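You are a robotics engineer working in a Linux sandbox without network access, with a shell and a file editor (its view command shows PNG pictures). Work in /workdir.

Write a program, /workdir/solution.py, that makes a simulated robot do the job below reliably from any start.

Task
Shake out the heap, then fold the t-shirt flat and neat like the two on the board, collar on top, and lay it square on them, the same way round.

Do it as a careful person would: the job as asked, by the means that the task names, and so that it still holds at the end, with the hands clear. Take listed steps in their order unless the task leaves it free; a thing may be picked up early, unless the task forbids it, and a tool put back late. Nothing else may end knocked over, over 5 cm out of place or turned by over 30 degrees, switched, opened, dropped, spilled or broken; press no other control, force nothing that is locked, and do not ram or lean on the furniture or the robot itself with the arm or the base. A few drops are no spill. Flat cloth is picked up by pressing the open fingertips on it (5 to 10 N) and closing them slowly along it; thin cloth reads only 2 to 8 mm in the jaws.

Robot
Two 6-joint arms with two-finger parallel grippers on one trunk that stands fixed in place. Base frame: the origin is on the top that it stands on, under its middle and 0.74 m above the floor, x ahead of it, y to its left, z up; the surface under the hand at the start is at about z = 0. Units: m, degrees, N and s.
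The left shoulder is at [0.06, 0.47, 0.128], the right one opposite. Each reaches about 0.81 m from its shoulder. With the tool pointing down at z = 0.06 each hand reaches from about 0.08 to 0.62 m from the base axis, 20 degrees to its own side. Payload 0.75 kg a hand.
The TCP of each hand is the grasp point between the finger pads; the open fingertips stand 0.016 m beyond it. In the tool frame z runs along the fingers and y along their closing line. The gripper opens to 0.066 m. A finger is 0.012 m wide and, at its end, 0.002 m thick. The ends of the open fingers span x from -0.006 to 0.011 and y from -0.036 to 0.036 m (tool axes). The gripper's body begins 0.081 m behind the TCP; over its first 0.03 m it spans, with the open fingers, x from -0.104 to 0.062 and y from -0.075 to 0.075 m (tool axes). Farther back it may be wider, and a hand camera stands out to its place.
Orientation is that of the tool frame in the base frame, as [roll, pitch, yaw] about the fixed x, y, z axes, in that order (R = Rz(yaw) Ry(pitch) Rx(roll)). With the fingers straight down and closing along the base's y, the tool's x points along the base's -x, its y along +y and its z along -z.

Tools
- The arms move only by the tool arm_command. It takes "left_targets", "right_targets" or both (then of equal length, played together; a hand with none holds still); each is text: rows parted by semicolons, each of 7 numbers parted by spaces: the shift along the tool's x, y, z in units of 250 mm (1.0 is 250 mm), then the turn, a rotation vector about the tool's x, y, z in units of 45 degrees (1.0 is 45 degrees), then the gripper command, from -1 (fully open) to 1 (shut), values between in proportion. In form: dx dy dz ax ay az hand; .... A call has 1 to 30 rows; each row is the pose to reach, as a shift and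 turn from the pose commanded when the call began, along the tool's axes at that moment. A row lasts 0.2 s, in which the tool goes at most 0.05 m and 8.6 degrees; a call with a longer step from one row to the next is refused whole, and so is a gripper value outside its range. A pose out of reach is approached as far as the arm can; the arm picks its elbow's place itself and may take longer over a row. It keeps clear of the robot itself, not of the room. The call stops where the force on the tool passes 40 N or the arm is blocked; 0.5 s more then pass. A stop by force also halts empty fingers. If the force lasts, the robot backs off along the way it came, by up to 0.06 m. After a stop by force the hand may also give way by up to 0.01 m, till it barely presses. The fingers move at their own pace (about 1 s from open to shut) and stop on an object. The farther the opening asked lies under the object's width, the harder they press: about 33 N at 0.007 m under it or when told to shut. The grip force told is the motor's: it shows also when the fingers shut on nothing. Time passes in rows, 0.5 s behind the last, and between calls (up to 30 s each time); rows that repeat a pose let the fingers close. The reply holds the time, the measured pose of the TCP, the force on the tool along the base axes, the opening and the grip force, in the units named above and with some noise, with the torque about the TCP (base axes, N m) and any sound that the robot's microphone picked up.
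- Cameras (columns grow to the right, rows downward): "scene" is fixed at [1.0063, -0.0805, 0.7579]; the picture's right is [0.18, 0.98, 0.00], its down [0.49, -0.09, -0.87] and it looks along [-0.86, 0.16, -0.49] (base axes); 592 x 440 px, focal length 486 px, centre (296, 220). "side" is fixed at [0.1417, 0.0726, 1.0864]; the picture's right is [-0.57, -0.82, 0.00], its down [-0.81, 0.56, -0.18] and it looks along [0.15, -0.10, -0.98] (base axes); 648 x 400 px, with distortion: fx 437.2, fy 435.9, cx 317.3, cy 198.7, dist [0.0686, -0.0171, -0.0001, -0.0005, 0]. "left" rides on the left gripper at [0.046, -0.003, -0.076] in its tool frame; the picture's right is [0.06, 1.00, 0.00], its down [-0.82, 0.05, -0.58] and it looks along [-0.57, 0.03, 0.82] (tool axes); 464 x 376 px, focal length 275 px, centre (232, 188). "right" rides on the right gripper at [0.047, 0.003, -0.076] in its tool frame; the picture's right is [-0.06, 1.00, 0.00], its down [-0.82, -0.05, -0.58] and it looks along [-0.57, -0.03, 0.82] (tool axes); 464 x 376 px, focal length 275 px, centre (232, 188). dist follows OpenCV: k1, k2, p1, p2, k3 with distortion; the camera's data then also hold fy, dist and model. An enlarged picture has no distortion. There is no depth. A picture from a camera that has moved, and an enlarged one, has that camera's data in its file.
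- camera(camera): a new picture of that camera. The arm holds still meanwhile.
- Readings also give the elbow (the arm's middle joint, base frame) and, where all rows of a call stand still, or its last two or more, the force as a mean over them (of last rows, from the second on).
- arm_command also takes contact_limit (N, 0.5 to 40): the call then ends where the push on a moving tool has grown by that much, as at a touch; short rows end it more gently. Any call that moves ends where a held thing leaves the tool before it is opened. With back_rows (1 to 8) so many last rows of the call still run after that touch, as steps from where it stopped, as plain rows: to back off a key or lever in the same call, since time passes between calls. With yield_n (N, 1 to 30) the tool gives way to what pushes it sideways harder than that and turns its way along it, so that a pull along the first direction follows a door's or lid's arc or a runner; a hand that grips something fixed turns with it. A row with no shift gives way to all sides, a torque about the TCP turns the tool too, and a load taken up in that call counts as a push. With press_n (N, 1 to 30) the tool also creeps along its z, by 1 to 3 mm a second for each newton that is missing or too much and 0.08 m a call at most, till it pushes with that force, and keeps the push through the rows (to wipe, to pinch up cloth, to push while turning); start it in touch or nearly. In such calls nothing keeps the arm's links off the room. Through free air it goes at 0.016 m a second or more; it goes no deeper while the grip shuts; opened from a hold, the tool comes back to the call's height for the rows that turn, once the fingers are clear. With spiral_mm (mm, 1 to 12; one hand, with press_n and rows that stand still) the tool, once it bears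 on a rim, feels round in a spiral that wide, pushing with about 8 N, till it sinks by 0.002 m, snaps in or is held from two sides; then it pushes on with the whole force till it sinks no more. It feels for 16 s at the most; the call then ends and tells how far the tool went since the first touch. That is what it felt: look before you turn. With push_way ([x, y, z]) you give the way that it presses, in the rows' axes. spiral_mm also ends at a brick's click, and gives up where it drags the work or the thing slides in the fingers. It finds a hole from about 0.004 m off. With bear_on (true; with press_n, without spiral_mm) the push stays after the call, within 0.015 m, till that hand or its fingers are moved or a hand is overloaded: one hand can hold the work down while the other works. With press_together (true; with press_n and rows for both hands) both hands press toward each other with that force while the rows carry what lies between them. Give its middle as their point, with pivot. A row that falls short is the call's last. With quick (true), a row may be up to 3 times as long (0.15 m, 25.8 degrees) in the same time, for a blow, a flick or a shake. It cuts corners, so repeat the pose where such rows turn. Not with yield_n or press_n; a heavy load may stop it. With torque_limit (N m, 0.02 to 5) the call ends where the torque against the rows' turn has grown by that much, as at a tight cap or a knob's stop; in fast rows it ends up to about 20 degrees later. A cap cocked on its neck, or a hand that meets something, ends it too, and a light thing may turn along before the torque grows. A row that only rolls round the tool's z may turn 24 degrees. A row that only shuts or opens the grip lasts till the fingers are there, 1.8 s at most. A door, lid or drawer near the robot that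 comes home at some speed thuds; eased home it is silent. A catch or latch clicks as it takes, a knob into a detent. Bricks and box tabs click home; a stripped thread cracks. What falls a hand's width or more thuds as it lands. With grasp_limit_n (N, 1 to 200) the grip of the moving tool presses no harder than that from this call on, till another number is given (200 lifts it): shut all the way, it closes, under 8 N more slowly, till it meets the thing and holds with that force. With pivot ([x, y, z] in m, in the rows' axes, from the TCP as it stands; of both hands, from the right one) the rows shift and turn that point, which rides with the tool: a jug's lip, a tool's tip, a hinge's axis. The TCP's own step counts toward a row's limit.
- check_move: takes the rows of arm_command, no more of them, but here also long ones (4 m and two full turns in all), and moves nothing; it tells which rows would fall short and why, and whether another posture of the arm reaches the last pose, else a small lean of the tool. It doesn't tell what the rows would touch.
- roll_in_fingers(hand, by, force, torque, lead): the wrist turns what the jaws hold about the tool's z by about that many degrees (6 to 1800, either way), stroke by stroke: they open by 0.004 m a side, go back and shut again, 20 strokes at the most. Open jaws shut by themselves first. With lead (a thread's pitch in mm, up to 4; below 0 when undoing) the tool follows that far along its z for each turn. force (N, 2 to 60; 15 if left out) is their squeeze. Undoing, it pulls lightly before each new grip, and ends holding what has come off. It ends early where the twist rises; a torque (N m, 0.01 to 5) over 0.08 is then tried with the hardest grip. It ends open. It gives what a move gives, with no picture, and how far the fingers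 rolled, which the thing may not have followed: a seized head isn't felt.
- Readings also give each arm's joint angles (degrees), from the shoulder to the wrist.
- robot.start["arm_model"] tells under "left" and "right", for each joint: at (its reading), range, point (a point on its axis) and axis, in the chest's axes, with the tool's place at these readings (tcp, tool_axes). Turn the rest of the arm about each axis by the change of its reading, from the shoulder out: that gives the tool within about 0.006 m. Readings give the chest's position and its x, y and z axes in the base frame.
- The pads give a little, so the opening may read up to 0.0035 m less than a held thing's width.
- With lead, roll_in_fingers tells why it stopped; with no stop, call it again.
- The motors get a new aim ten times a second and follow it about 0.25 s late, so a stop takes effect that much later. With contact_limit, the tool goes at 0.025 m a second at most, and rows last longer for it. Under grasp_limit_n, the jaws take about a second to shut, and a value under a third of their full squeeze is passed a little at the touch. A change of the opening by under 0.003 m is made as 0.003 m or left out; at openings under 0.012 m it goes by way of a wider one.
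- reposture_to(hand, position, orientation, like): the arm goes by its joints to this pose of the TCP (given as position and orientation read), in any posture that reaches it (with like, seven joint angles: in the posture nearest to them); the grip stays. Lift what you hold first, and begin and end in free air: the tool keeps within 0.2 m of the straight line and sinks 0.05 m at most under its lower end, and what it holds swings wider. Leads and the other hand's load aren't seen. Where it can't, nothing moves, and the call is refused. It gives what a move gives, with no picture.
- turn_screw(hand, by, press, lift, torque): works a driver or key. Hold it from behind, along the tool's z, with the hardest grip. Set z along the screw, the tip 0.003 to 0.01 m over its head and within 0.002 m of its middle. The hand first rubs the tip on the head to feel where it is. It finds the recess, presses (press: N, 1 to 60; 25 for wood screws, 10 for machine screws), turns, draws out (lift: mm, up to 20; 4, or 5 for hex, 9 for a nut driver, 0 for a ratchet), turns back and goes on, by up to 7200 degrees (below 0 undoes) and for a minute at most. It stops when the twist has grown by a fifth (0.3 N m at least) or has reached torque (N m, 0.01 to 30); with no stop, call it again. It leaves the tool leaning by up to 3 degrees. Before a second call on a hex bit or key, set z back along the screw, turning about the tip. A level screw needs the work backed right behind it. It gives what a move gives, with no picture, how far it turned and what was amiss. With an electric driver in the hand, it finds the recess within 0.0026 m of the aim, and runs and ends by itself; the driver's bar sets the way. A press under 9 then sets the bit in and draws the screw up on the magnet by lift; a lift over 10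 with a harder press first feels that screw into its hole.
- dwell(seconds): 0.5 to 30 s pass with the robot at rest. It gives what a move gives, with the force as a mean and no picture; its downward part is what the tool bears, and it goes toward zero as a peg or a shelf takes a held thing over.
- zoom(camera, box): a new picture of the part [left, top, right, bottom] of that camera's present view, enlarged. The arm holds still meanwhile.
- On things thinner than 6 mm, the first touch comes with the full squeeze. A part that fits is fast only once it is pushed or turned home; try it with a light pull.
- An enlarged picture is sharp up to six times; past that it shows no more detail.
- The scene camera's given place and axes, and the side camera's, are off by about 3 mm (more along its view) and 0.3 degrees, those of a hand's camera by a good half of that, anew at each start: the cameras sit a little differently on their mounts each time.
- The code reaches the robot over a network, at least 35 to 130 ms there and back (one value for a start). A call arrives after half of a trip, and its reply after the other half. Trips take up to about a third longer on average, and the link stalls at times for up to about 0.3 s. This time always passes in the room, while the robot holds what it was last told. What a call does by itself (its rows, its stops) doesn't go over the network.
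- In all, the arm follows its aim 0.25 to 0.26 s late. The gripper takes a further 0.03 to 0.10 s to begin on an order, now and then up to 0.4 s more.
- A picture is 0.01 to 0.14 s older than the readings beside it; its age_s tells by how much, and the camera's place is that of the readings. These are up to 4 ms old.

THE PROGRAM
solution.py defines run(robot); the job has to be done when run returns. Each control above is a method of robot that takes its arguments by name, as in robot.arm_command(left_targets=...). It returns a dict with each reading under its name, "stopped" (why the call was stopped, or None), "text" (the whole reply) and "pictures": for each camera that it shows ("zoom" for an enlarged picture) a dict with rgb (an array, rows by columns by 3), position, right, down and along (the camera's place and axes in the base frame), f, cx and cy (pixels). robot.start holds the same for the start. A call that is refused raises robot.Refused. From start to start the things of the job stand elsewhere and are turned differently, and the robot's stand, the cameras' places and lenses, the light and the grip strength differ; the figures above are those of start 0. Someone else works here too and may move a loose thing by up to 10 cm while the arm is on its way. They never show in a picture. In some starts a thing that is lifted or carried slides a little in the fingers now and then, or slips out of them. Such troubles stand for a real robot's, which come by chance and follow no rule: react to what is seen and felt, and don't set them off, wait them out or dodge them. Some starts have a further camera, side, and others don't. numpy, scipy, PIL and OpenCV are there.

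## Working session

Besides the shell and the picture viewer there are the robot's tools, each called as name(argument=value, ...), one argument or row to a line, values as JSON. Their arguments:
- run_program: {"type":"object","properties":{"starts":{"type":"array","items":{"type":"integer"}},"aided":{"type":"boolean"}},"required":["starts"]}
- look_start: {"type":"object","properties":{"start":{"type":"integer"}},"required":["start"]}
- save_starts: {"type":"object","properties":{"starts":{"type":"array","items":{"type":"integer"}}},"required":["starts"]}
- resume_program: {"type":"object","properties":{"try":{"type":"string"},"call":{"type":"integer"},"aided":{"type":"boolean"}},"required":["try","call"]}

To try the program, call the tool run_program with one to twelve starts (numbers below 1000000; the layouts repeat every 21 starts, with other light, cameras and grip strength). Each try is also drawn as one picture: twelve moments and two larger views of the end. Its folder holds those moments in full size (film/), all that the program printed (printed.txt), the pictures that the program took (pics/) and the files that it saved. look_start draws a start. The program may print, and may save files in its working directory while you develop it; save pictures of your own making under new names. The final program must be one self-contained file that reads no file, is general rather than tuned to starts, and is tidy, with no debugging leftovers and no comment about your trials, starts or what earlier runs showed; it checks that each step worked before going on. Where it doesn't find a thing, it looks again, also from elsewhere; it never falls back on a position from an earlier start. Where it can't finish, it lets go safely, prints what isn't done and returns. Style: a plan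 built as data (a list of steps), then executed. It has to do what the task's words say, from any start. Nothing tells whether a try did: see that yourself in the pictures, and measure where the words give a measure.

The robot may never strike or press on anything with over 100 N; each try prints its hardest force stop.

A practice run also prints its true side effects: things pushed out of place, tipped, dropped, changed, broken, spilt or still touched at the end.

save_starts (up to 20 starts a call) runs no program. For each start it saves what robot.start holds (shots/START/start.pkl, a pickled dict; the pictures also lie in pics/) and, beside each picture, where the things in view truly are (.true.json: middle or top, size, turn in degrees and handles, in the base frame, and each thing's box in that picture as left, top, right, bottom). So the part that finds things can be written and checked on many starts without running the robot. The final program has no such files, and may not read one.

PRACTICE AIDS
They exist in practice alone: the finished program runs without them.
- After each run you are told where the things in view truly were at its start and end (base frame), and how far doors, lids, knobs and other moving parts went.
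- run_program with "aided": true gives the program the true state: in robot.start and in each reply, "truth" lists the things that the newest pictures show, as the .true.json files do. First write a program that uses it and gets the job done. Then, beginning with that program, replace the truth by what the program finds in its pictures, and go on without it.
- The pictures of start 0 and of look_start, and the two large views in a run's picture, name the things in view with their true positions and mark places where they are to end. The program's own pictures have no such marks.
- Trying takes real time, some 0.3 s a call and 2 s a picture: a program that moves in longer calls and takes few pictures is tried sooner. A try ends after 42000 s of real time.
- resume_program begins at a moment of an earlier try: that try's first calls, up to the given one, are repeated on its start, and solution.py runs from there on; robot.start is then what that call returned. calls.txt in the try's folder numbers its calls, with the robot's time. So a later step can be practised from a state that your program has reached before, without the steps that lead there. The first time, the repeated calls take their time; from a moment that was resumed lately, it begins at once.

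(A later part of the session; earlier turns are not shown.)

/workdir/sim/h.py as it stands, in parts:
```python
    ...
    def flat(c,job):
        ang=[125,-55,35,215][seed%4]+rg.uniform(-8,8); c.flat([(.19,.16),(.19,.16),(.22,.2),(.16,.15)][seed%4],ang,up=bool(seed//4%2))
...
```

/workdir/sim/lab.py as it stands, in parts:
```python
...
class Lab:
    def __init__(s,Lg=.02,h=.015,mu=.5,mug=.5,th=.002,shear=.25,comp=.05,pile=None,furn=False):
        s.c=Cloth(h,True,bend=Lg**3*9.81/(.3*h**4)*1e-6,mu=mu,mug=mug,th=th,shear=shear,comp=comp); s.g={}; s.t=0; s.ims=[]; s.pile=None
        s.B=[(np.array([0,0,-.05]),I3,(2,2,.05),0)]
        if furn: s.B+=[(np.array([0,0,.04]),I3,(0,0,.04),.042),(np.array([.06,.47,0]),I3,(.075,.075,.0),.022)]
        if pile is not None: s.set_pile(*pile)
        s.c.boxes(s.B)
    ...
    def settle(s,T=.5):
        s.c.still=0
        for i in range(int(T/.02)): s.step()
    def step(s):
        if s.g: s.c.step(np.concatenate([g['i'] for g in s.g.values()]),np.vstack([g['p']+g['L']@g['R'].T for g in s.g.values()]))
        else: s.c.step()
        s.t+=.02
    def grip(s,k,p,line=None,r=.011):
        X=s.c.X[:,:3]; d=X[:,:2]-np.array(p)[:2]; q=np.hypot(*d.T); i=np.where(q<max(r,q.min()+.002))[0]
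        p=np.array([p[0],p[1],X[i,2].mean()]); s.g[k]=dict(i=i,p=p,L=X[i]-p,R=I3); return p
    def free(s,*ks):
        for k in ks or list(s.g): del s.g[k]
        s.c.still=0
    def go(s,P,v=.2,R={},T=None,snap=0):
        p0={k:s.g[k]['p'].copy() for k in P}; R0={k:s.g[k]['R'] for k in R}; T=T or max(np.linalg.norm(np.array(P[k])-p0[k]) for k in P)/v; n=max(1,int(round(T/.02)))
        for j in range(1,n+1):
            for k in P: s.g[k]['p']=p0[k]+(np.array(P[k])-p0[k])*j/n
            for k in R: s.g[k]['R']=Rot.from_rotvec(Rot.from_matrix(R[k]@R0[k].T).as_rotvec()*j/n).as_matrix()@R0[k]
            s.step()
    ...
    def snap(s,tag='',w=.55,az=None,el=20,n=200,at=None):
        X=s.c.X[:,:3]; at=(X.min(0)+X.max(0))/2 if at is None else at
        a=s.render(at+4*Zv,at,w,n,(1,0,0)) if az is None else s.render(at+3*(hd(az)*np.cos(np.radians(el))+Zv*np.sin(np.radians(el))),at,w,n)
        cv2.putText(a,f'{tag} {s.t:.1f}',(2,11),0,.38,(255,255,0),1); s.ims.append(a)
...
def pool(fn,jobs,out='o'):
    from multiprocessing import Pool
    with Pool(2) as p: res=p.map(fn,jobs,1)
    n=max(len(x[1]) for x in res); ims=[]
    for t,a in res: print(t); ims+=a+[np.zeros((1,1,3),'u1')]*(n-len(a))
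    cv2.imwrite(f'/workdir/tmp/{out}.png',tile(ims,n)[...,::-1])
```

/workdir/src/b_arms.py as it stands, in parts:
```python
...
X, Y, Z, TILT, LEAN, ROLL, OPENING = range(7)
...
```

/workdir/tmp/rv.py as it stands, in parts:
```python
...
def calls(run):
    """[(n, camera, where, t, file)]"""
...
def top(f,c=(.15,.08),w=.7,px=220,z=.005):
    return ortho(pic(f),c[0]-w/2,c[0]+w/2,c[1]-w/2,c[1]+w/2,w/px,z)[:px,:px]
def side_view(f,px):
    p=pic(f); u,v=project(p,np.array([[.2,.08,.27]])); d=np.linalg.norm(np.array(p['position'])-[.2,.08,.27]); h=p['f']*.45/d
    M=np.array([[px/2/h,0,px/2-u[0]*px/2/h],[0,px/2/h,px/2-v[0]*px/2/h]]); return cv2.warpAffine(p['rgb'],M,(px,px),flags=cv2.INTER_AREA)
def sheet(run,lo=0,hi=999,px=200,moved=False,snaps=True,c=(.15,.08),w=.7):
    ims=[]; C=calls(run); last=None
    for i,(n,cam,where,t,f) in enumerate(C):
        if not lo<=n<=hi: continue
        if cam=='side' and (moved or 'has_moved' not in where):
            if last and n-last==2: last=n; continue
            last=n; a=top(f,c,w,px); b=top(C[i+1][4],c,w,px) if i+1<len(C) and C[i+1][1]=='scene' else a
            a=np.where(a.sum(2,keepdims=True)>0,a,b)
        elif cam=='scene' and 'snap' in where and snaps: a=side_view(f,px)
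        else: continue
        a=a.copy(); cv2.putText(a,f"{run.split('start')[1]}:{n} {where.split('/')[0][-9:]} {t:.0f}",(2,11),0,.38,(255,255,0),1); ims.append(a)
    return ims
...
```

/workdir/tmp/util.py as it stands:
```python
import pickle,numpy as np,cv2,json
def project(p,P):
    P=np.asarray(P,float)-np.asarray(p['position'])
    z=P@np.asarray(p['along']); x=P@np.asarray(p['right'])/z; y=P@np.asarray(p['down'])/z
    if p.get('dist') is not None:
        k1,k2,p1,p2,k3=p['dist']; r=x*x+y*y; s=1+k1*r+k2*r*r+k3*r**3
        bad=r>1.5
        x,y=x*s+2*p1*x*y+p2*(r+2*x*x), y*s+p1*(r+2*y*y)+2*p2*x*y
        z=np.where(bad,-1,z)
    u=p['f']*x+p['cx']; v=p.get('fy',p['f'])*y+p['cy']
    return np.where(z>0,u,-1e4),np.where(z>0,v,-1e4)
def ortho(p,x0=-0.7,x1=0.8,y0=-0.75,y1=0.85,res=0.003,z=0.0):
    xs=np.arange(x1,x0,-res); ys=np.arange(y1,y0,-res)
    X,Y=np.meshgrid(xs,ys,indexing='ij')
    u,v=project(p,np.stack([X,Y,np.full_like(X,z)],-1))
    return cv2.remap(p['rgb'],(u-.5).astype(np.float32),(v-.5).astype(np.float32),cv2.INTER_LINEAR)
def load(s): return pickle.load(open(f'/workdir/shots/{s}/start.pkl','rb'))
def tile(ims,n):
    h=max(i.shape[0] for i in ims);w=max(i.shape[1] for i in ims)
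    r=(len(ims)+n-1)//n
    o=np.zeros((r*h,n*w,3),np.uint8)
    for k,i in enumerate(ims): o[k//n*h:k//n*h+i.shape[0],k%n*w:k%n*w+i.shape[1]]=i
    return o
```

```bash
cd /workdir/tmp; python - <<'E'
from rv import *
ims=[]
for s in (0,1,2,3,4,6,7,8,21,22,23,28):
    r=f'008_start{s}'; C=calls(r)
    for i,(n,cam,where,t,f) in enumerate(C):
        if cam=='side' and ('lay' in where and 'snap' not in where or 'fold_first_side/look' in where) and 'has_moved' not in where:
            a=top(f,(.22,.08),.66,200); a=(255*(a/255.)**.75).astype('u1').copy(); cv2.putText(a,f"{s}:{n} {'L' if 'lay' in where else 'P'} {t:.0f}",(2,11),0,.4,(255,255,0),1); ims.append(a)
print(len(ims)); cv2.imwrite('o.png',tile(ims[:70],10)[...,::-1])
E
```

```text
85
```

View /workdir/tmp/o.png

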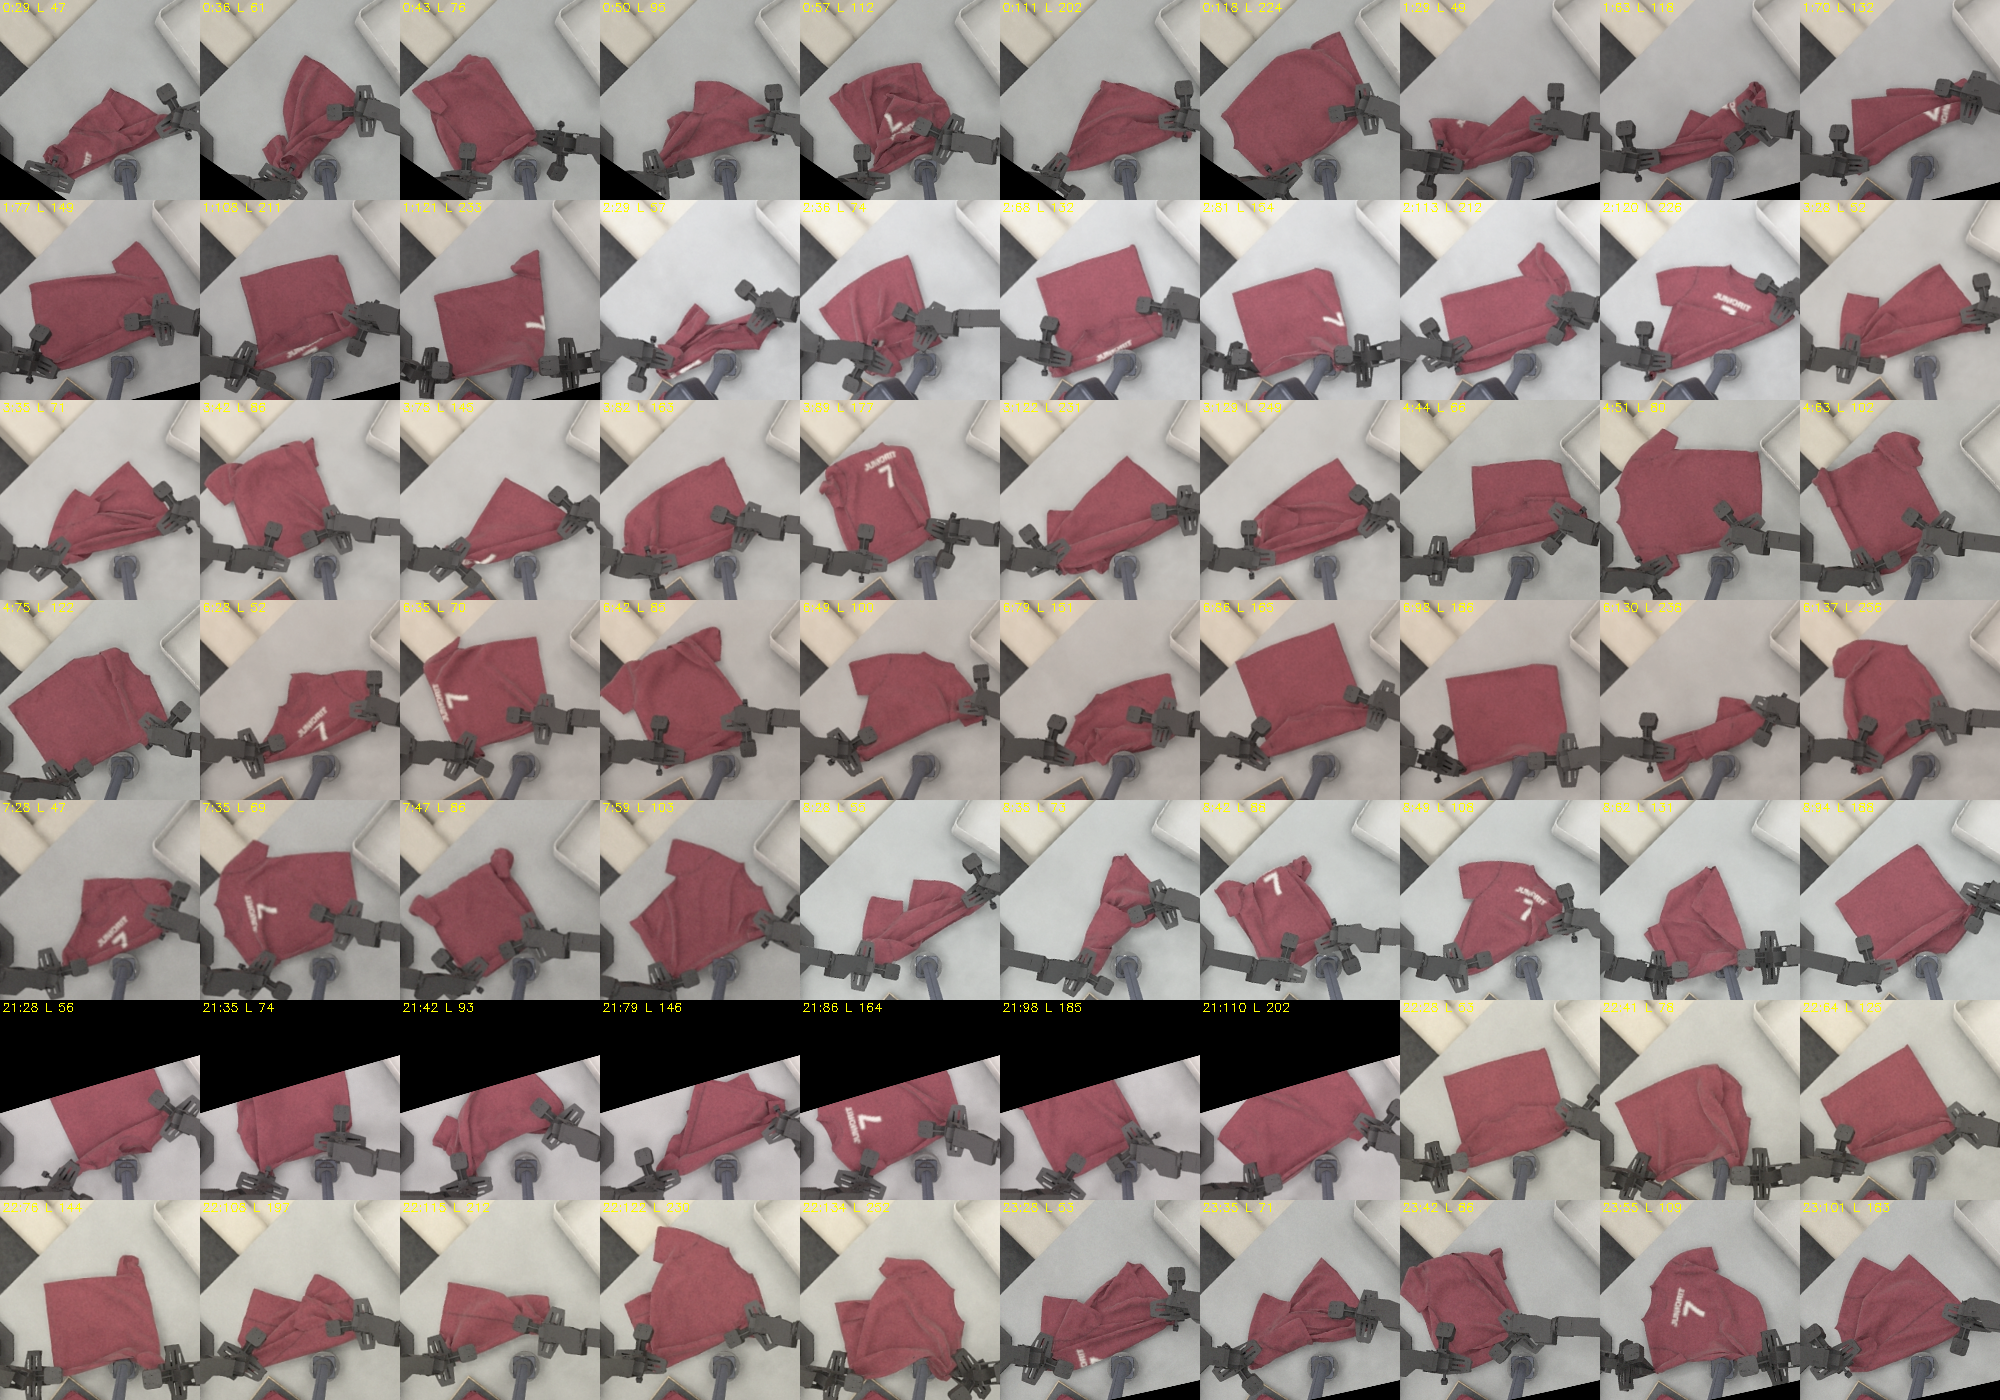

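```bash
cd /workdir/tmp; python - <<'E'
from rv import *
ims=[]
for s,k in ((0,43),(3,42),(3,89),(4,63),(6,42),(7,47),(8,42),(23,42)):
    r=f'008_start{s}'; C={c[0]:c for c in calls(r)}
    a=side_view(C[k-2][4],300); b=top(C[k][4],(.24,.1),.55,300)
    for x in (a,b):
        x=(255*(x/255.)**.7).astype('u1').copy(); cv2.putText(x,f"{s}:{k}",(2,11),0,.4,(255,255,0),1); ims.append(x)
    L=open(f'/workdir/runs/{r}/log.txt').read()
    for n in (k-2,k+1):
        m=re.search(r'\[%d t=.*\n\s+TRUTH (.*)'%n,L); print(s,n,m[1] if m else None)
cv2.imwrite('o.png',tile(ims,6)[...,::-1])
E
```

```text
0 41 {"own_corners": [[0.338, 0.109, 0.441], [0.261, 0.269, 0.454], [0.264, 0.286, 0.093], [0.281, 0.074, 0.066]], "neck": [0.309, 0.162, 0.021], "top_z": 0.497, "lies_open": 0.15}
0 44 {"own_corners": [[0.096, -0.006, 0.01], [0.02, 0.143, 0.012], [0.285, 0.331, 0.016], [0.295, 0.098, 0.001]], "neck": [0.321, 0.176, 0.002], "top_z": 0.046, "lies_open": 0.55}
3 40 {"own_corners": [[0.347, 0.046, 0.468], [0.263, 0.275, 0.487], [0.219, 0.309, 0.093], [0.332, 0.022, 0.107]], "neck": [0.328, 0.164, 0.015], "top_z": 0.5, "lies_open": 0.13}
3 43 {"own_corners": [[0.114, -0.046, 0.035], [0.037, 0.176, 0.018], [0.289, 0.392, -0.013], [0.416, 0.043, 0.003]], "neck": [0.327, 0.194, 0.002], "top_z": 0.047, "lies_open": 0.61}
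3 87 {"own_corners": [[0.29, 0.276, 0.475], [0.365, 0.071, 0.486], [0.319, 0.108, 0.1], [0.312, 0.314, 0.118]], "neck": [0.28, 0.144, 0.051], "top_z": 0.502, "lies_open": 0.16}
3 90 {"own_corners": [[0.049, 0.19, 0.006], [0.128, -0.024, 0.029], [0.354, 0.132, 0.004], [0.24, 0.34, 0.038]], "neck": [0.31, 0.174, 0.003], "top_z": 0.049, "lies_open": 0.6}
4 61 {"own_corners": [[0.331, 0.061, 0.457], [0.218, 0.278, 0.474], [0.249, 0.324, 0.096], [0.389, -0.005, 0.148]], "neck": [0.322, 0.138, 0.05], "top_z": 0.502, "lies_open": 0.13}
4 64 {"own_corners": [[0.098, -0.072, 0.02], [-0.002, 0.165, 0.033], [0.284, 0.364, 0.017], [0.413, 0.028, 0.001]], "neck": [0.307, 0.202, 0.002], "top_z": 0.051, "lies_open": 0.69}
6 40 {"own_corners": [[0.357, 0.044, 0.477], [0.271, 0.269, 0.494], [0.275, 0.287, 0.103], [0.371, -0.021, 0.088]], "neck": [0.318, 0.167, 0.024], "top_z": 0.511, "lies_open": 0.15}
6 43 {"own_corners": [[0.121, -0.066, 0.018], [0.034, 0.178, 0.025], [0.255, 0.415, -0.003], [0.456, 0.03, 0.015]], "neck": [0.335, 0.2, 0.002], "top_z": 0.047, "lies_open": 0.74}
7 45 {"own_corners": [[0.296, 0.091, 0.47], [0.212, 0.27, 0.47], [0.17, 0.292, 0.103], [0.365, 0.055, 0.102]], "neck": [0.278, 0.189, 0.023], "top_z": 0.49, "lies_open": 0.13}
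7 48 {"own_corners": [[0.083, -0.025, 0.019], [-0.019, 0.166, 0.013], [0.236, 0.358, 0.001], [0.386, 0.092, 0.01]], "neck": [0.217, 0.161, 0.002], "top_z": 0.044, "lies_open": 0.57}
8 40 {"own_corners": [[0.2, 0.286, 0.497], [0.307, 0.101, 0.481], [0.312, 0.05, 0.097], [0.206, 0.349, 0.117]], "neck": [0.214, 0.217, 0.016], "top_z": 0.503, "lies_open": 0.14}
8 43 {"own_corners": [[-0.003, 0.143, 0.045], [0.093, -0.027, 0.029], [0.343, 0.082, 0.009], [0.256, 0.355, 0.011]], "neck": [0.172, 0.164, 0.003], "top_z": 0.049, "lies_open": 0.5}
23 40 {"own_corners": [[0.36, 0.089, 0.485], [0.286, 0.296, 0.483], [0.207, 0.332, 0.109], [0.338, 0.068, 0.128]], "neck": [0.309, 0.204, 0.054], "top_z": 0.511, "lies_open": 0.17}
23 43 {"own_corners": [[0.124, 0.014, 0.03], [0.041, 0.216, 0.009], [0.265, 0.405, -0.008], [0.383, 0.082, 0.021]], "neck": [0.357, 0.248, 0.013], "top_z": 0.047, "lies_open": 0.61}
```

View /workdir/tmp/o.png

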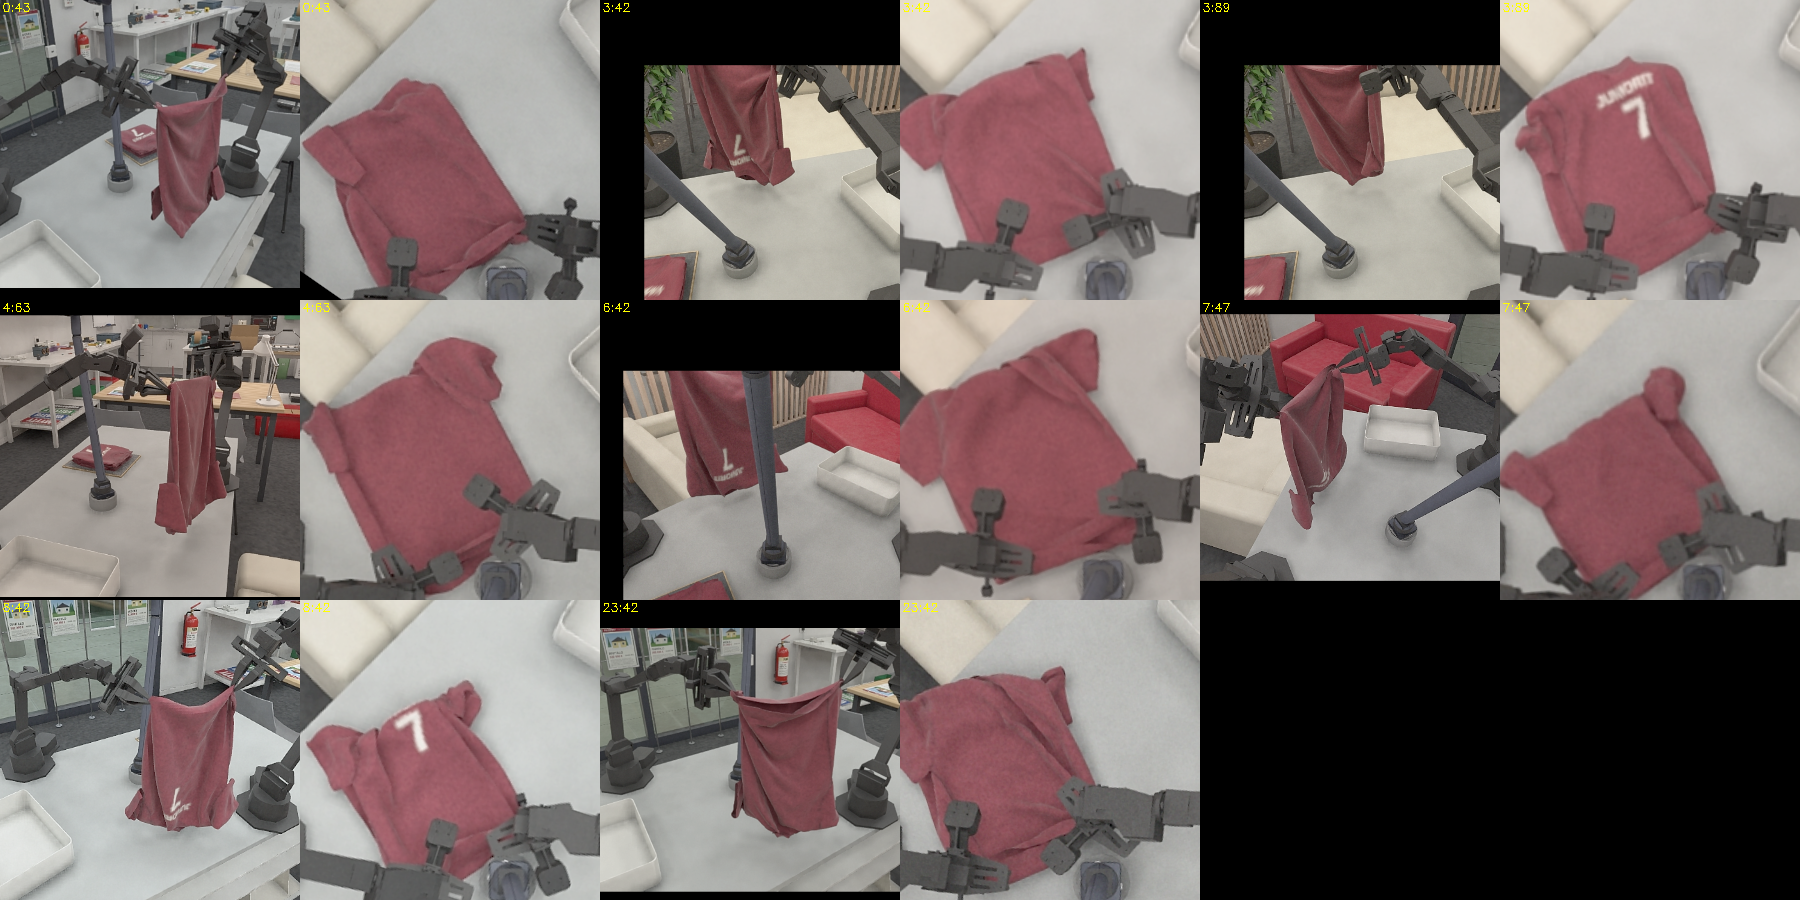

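```bash
cd /workdir
cd sim; python - <<'E'
import re
s=open('lab.py').read()
s=s.replace("comp=.05,pile=None,furn=False):","comp=.05,pile=None,furn=False,dt=.001):\n        s.dt=dt").replace("(.3*h**4)*1e-6","(.3*h**4)*dt*dt")
s=s.replace("for g in s.g.values()]))\n        else: s.c.step()","for g in s.g.values()]),dt=s.dt,inner=round(.004/s.dt))\n        else: s.c.step(dt=s.dt,inner=round(.004/s.dt))")
open('lab.py','w').write(s)
E
cat > l4.py <<'E'
from lab import *
def one(k):
    t0=time.time(); L=Lab(**k); L.c.flat((0,0),90,True); L.settle(.2); o=''
    L.grip('a',[-.155,-.205]); L.grip('b',[.155,-.205])
    P=lambda w,y,z:{'a':[-w/2,y,z],'b':[w/2,y,z]}
    R={k:Rot.from_euler('x',-70,degrees=True).as_matrix() for k in 'ab'}
    L.go(P(.23,0,.5),.4,R); L.go(P(.23,0,.4),.6); L.go(P(.23,0,.5),.6); L.settle(.8); L.snap('slack',az=240,el=25,w=.65); X=L.c.X[L.c.key,:3]; o+=f'slv dz {(X[2:4,2]-X[4,2]).round(3)} sep {np.linalg.norm(X[2]-X[3]):.2f} neck {X[4,2]:.3f}'
    L.go(P(.315,0,.53),.2); L.settle(.5); L.snap('taut',az=240,el=25,w=.65); L.go(P(.315,0,.48),.2); L.go(P(.315,-.46,.03),.25); L.free(); L.settle(.3); L.snap('laid',w=.6)
    L.c.flat((0,0),90,True); L.settle(.1); L.grip('a',[-.245,.12]); L.grip('b',[.245,.12]); L.go(P(.47,0,.45),.4); L.go(P(.47,0,.35),.6); L.go(P(.47,0,.45),.6); L.settle(.6); L.snap('SS',az=60,w=.65)
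    L.free('b'); L.go({'a':[0,0,.6]},.4); L.settle(1); L.snap('one',az=60,w=.7); L.free(); L.settle(1); L.snap('heap',az=60,w=.4,el=30); o+=f' heap {L.c.X[:,2].max():.3f}'
    return f'{k} wall={time.time()-t0:.0f} {o}',L.ims
if __name__=='__main__': pool(one,[dict(Lg=g,shear=s,comp=c) for g in (.015,.025) for s,c in ((.25,.05),(1,.1),(1,1))])
E
python l4.py
```

```text
{'Lg': 0.015, 'shear': 0.25, 'comp': 0.05} wall=14 slv dz [0.034 0.042] sep 0.21 neck 0.075 heap 0.067
{'Lg': 0.015, 'shear': 1, 'comp': 0.1} wall=13 slv dz [0.028 0.03 ] sep 0.24 neck 0.080 heap 0.066
{'Lg': 0.015, 'shear': 1, 'comp': 1} wall=11 slv dz [0.05  0.038] sep 0.33 neck 0.079 heap 0.082
{'Lg': 0.025, 'shear': 0.25, 'comp': 0.05} wall=13 slv dz [0.038 0.046] sep 0.24 neck 0.076 heap 0.062
{'Lg': 0.025, 'shear': 1, 'comp': 0.1} wall=12 slv dz [0.041 0.038] sep 0.24 neck 0.081 heap 0.059
{'Lg': 0.025, 'shear': 1, 'comp': 1} wall=11 slv dz [0.04  0.048] sep 0.42 neck 0.078 heap 0.075
```

View /workdir/tmp/o.png

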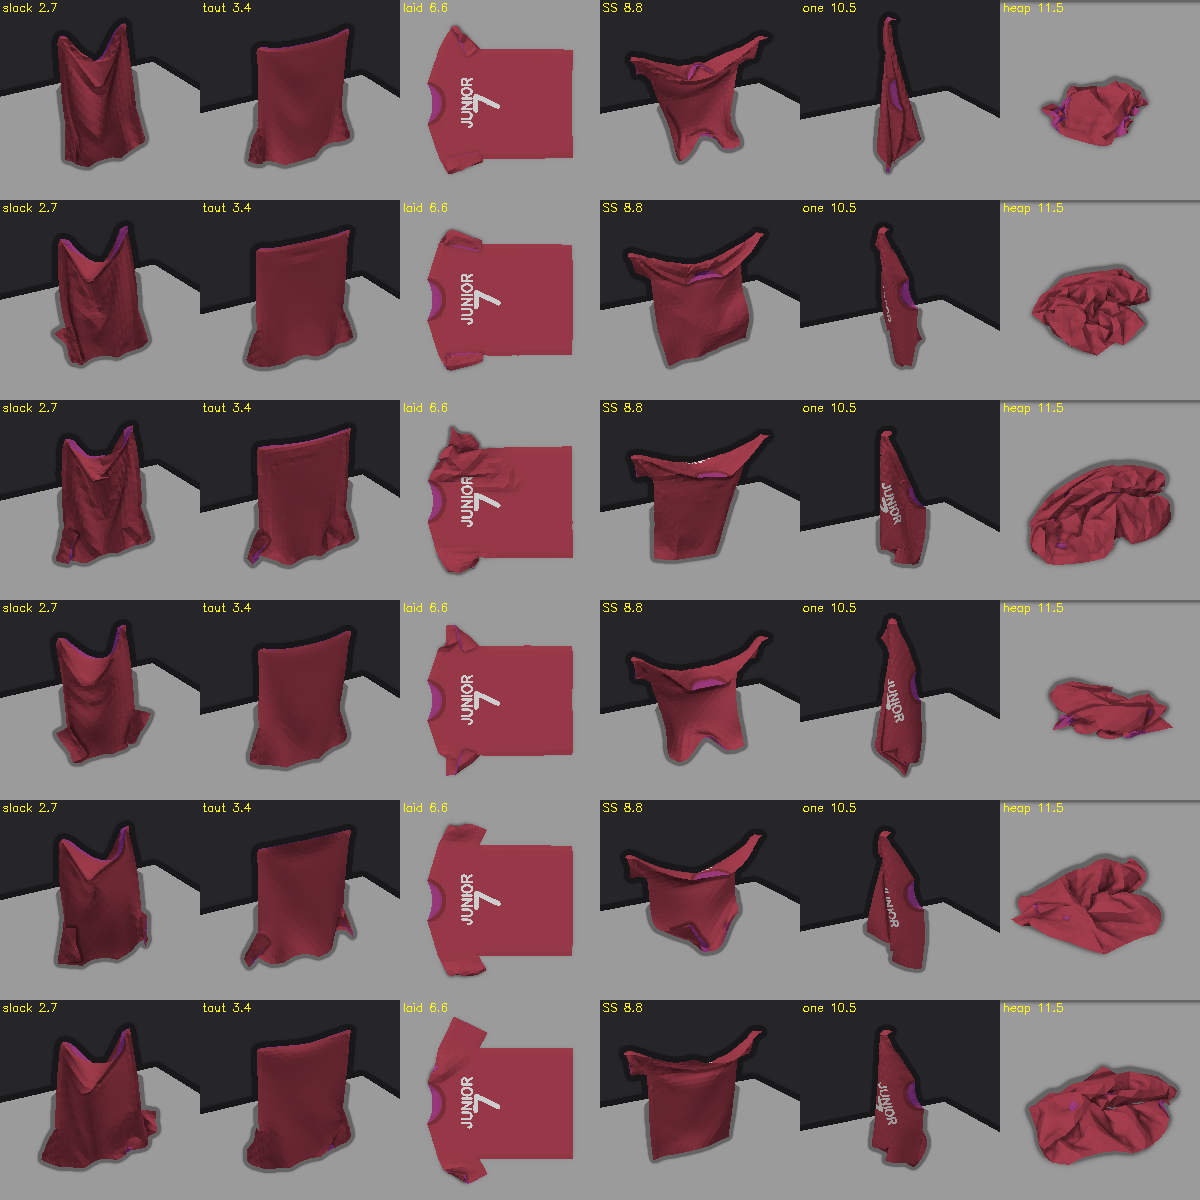

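```bash
cd /workdir/tmp; python - <<'E'
from rv import *
import glob
ims=[]
for L in range(21):
    best=None
    for s in (L,L+21,L+42):
        for f in glob.glob(f'/workdir/shots/{s}/pics/*_s*.png'):
            a=top(f,(-.2,.15),.7,260,.045); r=((a[...,0].astype(int)-a[...,1]>35)&(a[...,0]>50))[125:,:170].sum()*(1.6 if 'side' in f else 1)
            if best is None or r>best[0]: best=r,a
    a=(255*(best[1]/255.)**.7).astype('u1').copy()
    for g in np.arange(-.5,.6,.1):
        i=int((.15-g)/.7*260); j=int((.5-g)/.7*260)
        if 0<=i<260: a[i,::4]=(255,255,0) if abs(g)<.01 else (0,255,255)
        if 0<=j<260: a[::4,j]=(255,255,0) if abs(g)<.01 else (0,255,255)
    cv2.putText(a,str(L),(2,14),0,.5,(255,255,0),1); ims.append(a)
cv2.imwrite('o.png',tile(ims,7)[...,::-1])
E
grep -h -o "'name': '[a-z -]*'" ../runs/*/log.txt | sort | uniq -c; grep -h PILE ../runs/008*/log.txt
```

```text
     61 'name': 'folded junior t-shirt'
    280 'name': 'junior t-shirt'
     31 'name': 'shirt board'
     12 'name': 'shirt tub'
  PILE [-0.352, 0.15] 37.3
  PILE [-0.33, 0.201] 37.8
```

View /workdir/tmp/o.png

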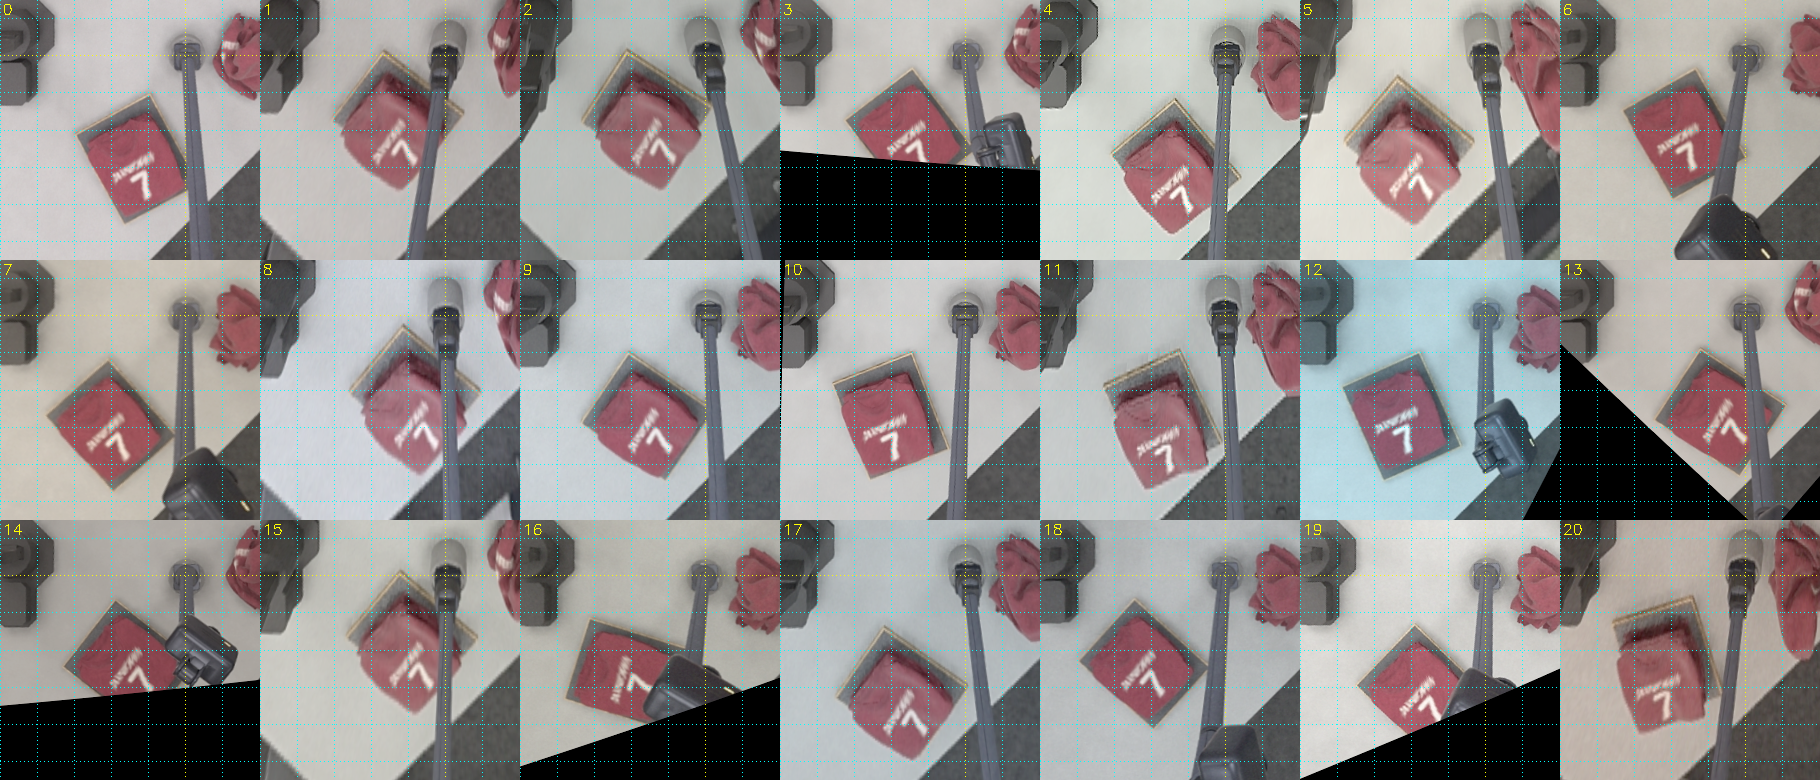

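```bash
cd /workdir; grep -H -o "'name': 'folded junior t-shirt'[^}]*\|'name': 'shirt board'[^}]*" runs/*/log.txt | awk -F: '!s[$1 $3]++' | cut -c1-230 | head -30
```

```text
runs/006_start0/log.txt:'name': 'folded junior t-shirt', 'centre': [-0.298, 0.138, 0.04], 'size': [0.215, 0.244, 0.021], 'yaw': -61.0, 'tilt': 0, 'foot_top_z': [0.03, 0.05]
runs/006_start0/log.txt:'name': 'shirt board', 'centre': [-0.298, 0.138, 0.005], 'size': [0.24, 0.29, 0.009], 'yaw': -62.0, 'tilt': 0, 'foot_top_z': [0.0, 0.009]
runs/006_start1/log.txt:'name': 'folded junior t-shirt', 'centre': [-0.215, 0.145, 0.04], 'size': [0.215, 0.244, 0.021], 'yaw': -37.0, 'tilt': 0, 'foot_top_z': [0.03, 0.05]
runs/006_start1/log.txt:'name': 'shirt board', 'centre': [-0.215, 0.144, 0.005], 'size': [0.24, 0.29, 0.009], 'yaw': -38.0, 'tilt': 0, 'foot_top_z': [0.0, 0.009]
runs/006_start12/log.txt:'name': 'folded junior t-shirt', 'centre': [-0.281, 0.235, 0.04], 'size': [0.215, 0.244, 0.021], 'yaw': -65.0, 'tilt': 0, 'foot_top_z': [0.03, 0.05]
runs/006_start12/log.txt:'name': 'shirt board', 'centre': [-0.281, 0.234, 0.005], 'size': [0.24, 0.29, 0.009], 'yaw': -66.0, 'tilt': 0, 'foot_top_z': [0.0, 0.009]
runs/006_start14/log.txt:'name': 'folded junior t-shirt', 'centre': [-0.241, 0.157, 0.04], 'size': [0.215, 0.244, 0.021], 'yaw': -37.0, 'tilt': 0, 'foot_top_z': [0.03, 0.05]
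runs/006_start14/log.txt:'name': 'shirt board', 'centre': [-0.24, 0.156, 0.005], 'size': [0.24, 0.29, 0.009], 'yaw': -38.0, 'tilt': 0, 'foot_top_z': [0.0, 0.009]
runs/006_start16/log.txt:'name': 'shirt board', 'centre': [-0.269, 0.222, 0.005], 'size': [0.24, 0.29, 0.009], 'yaw': -17.0, 'tilt': 0, 'foot_top_z': [0.0, 0.009]
runs/006_start16/log.txt:'name': 'folded junior t-shirt', 'centre': [-0.273, 0.22, 0.019], 'size': [0.215, 0.244, 0.021], 'yaw': -18.0, 'tilt': 0, 'foot_top_z': [0.009, 0.03]
runs/006_start18/log.txt:'name': 'folded junior t-shirt', 'centre': [-0.255, 0.229, 0.04], 'size': [0.215, 0.244, 0.021], 'yaw': -42.0, 'tilt': 0, 'foot_top_z': [0.03, 0.05]
runs/006_start18/log.txt:'name': 'shirt board', 'centre': [-0.254, 0.228, 0.005], 'size': [0.24, 0.29, 0.009], 'yaw': -42.0, 'tilt': 0, 'foot_top_z': [0.0, 0.009]
runs/006_start20/log.txt:'name': 'folded junior t-shirt', 'centre': [-0.31, 0.22, 0.04], 'size': [0.215, 0.244, 0.021], 'yaw': -72.0, 'tilt': 0, 'foot_top_z': [0.03, 0.05]
runs/006_start20/log.txt:'name': 'shirt board', 'centre': [-0.31, 0.22, 0.005], 'size': [0.24, 0.29, 0.009], 'yaw': -72.0, 'tilt': 0, 'foot_top_z': [0.0, 0.009]
runs/006_start22/log.txt:'name': 'folded junior t-shirt', 'centre': [-0.215, 0.145, 0.04], 'size': [0.215, 0.244, 0.021], 'yaw': -37.0, 'tilt': 0, 'foot_top_z': [0.03, 0.05]
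runs/006_start22/log.txt:'name': 'shirt board', 'centre': [-0.215, 0.144, 0.005], 'size': [0.24, 0.29, 0.009], 'yaw': -38.0, 'tilt': 0, 'foot_top_z': [0.0, 0.009]
runs/006_start4/log.txt:'name': 'folded junior t-shirt', 'centre': [-0.343, 0.148, 0.04], 'size': [0.215, 0.244, 0.021], 'yaw': -49.0, 'tilt': 0, 'foot_top_z': [0.03, 0.05]
runs/006_start4/log.txt:'name': 'shirt board', 'centre': [-0.343, 0.148, 0.005], 'size': [0.24, 0.29, 0.009], 'yaw': -50.0, 'tilt': 0, 'foot_top_z': [0.0, 0.009]
runs/006_start8/log.txt:'name': 'folded junior t-shirt', 'centre': [-0.268, 0.086, 0.04], 'size': [0.215, 0.244, 0.021], 'yaw': -40.0, 'tilt': 0, 'foot_top_z': [0.03, 0.05]
runs/006_start8/log.txt:'name': 'shirt board', 'centre': [-0.268, 0.086, 0.005], 'size': [0.24, 0.29, 0.009], 'yaw': -40.0, 'tilt': 0, 'foot_top_z': [0.0, 0.009]
runs/006_start9/log.txt:'name': 'folded junior t-shirt', 'centre': [-0.302, 0.169, 0.04], 'size': [0.215, 0.244, 0.021], 'yaw': -34.0, 'tilt': 0, 'foot_top_z': [0.03, 0.05]
runs/006_start9/log.txt:'name': 'shirt board', 'centre': [-0.302, 0.169, 0.005], 'size': [0.24, 0.29, 0.009], 'yaw': -34.0, 'tilt': 0, 'foot_top_z': [0.0, 0.009]
```

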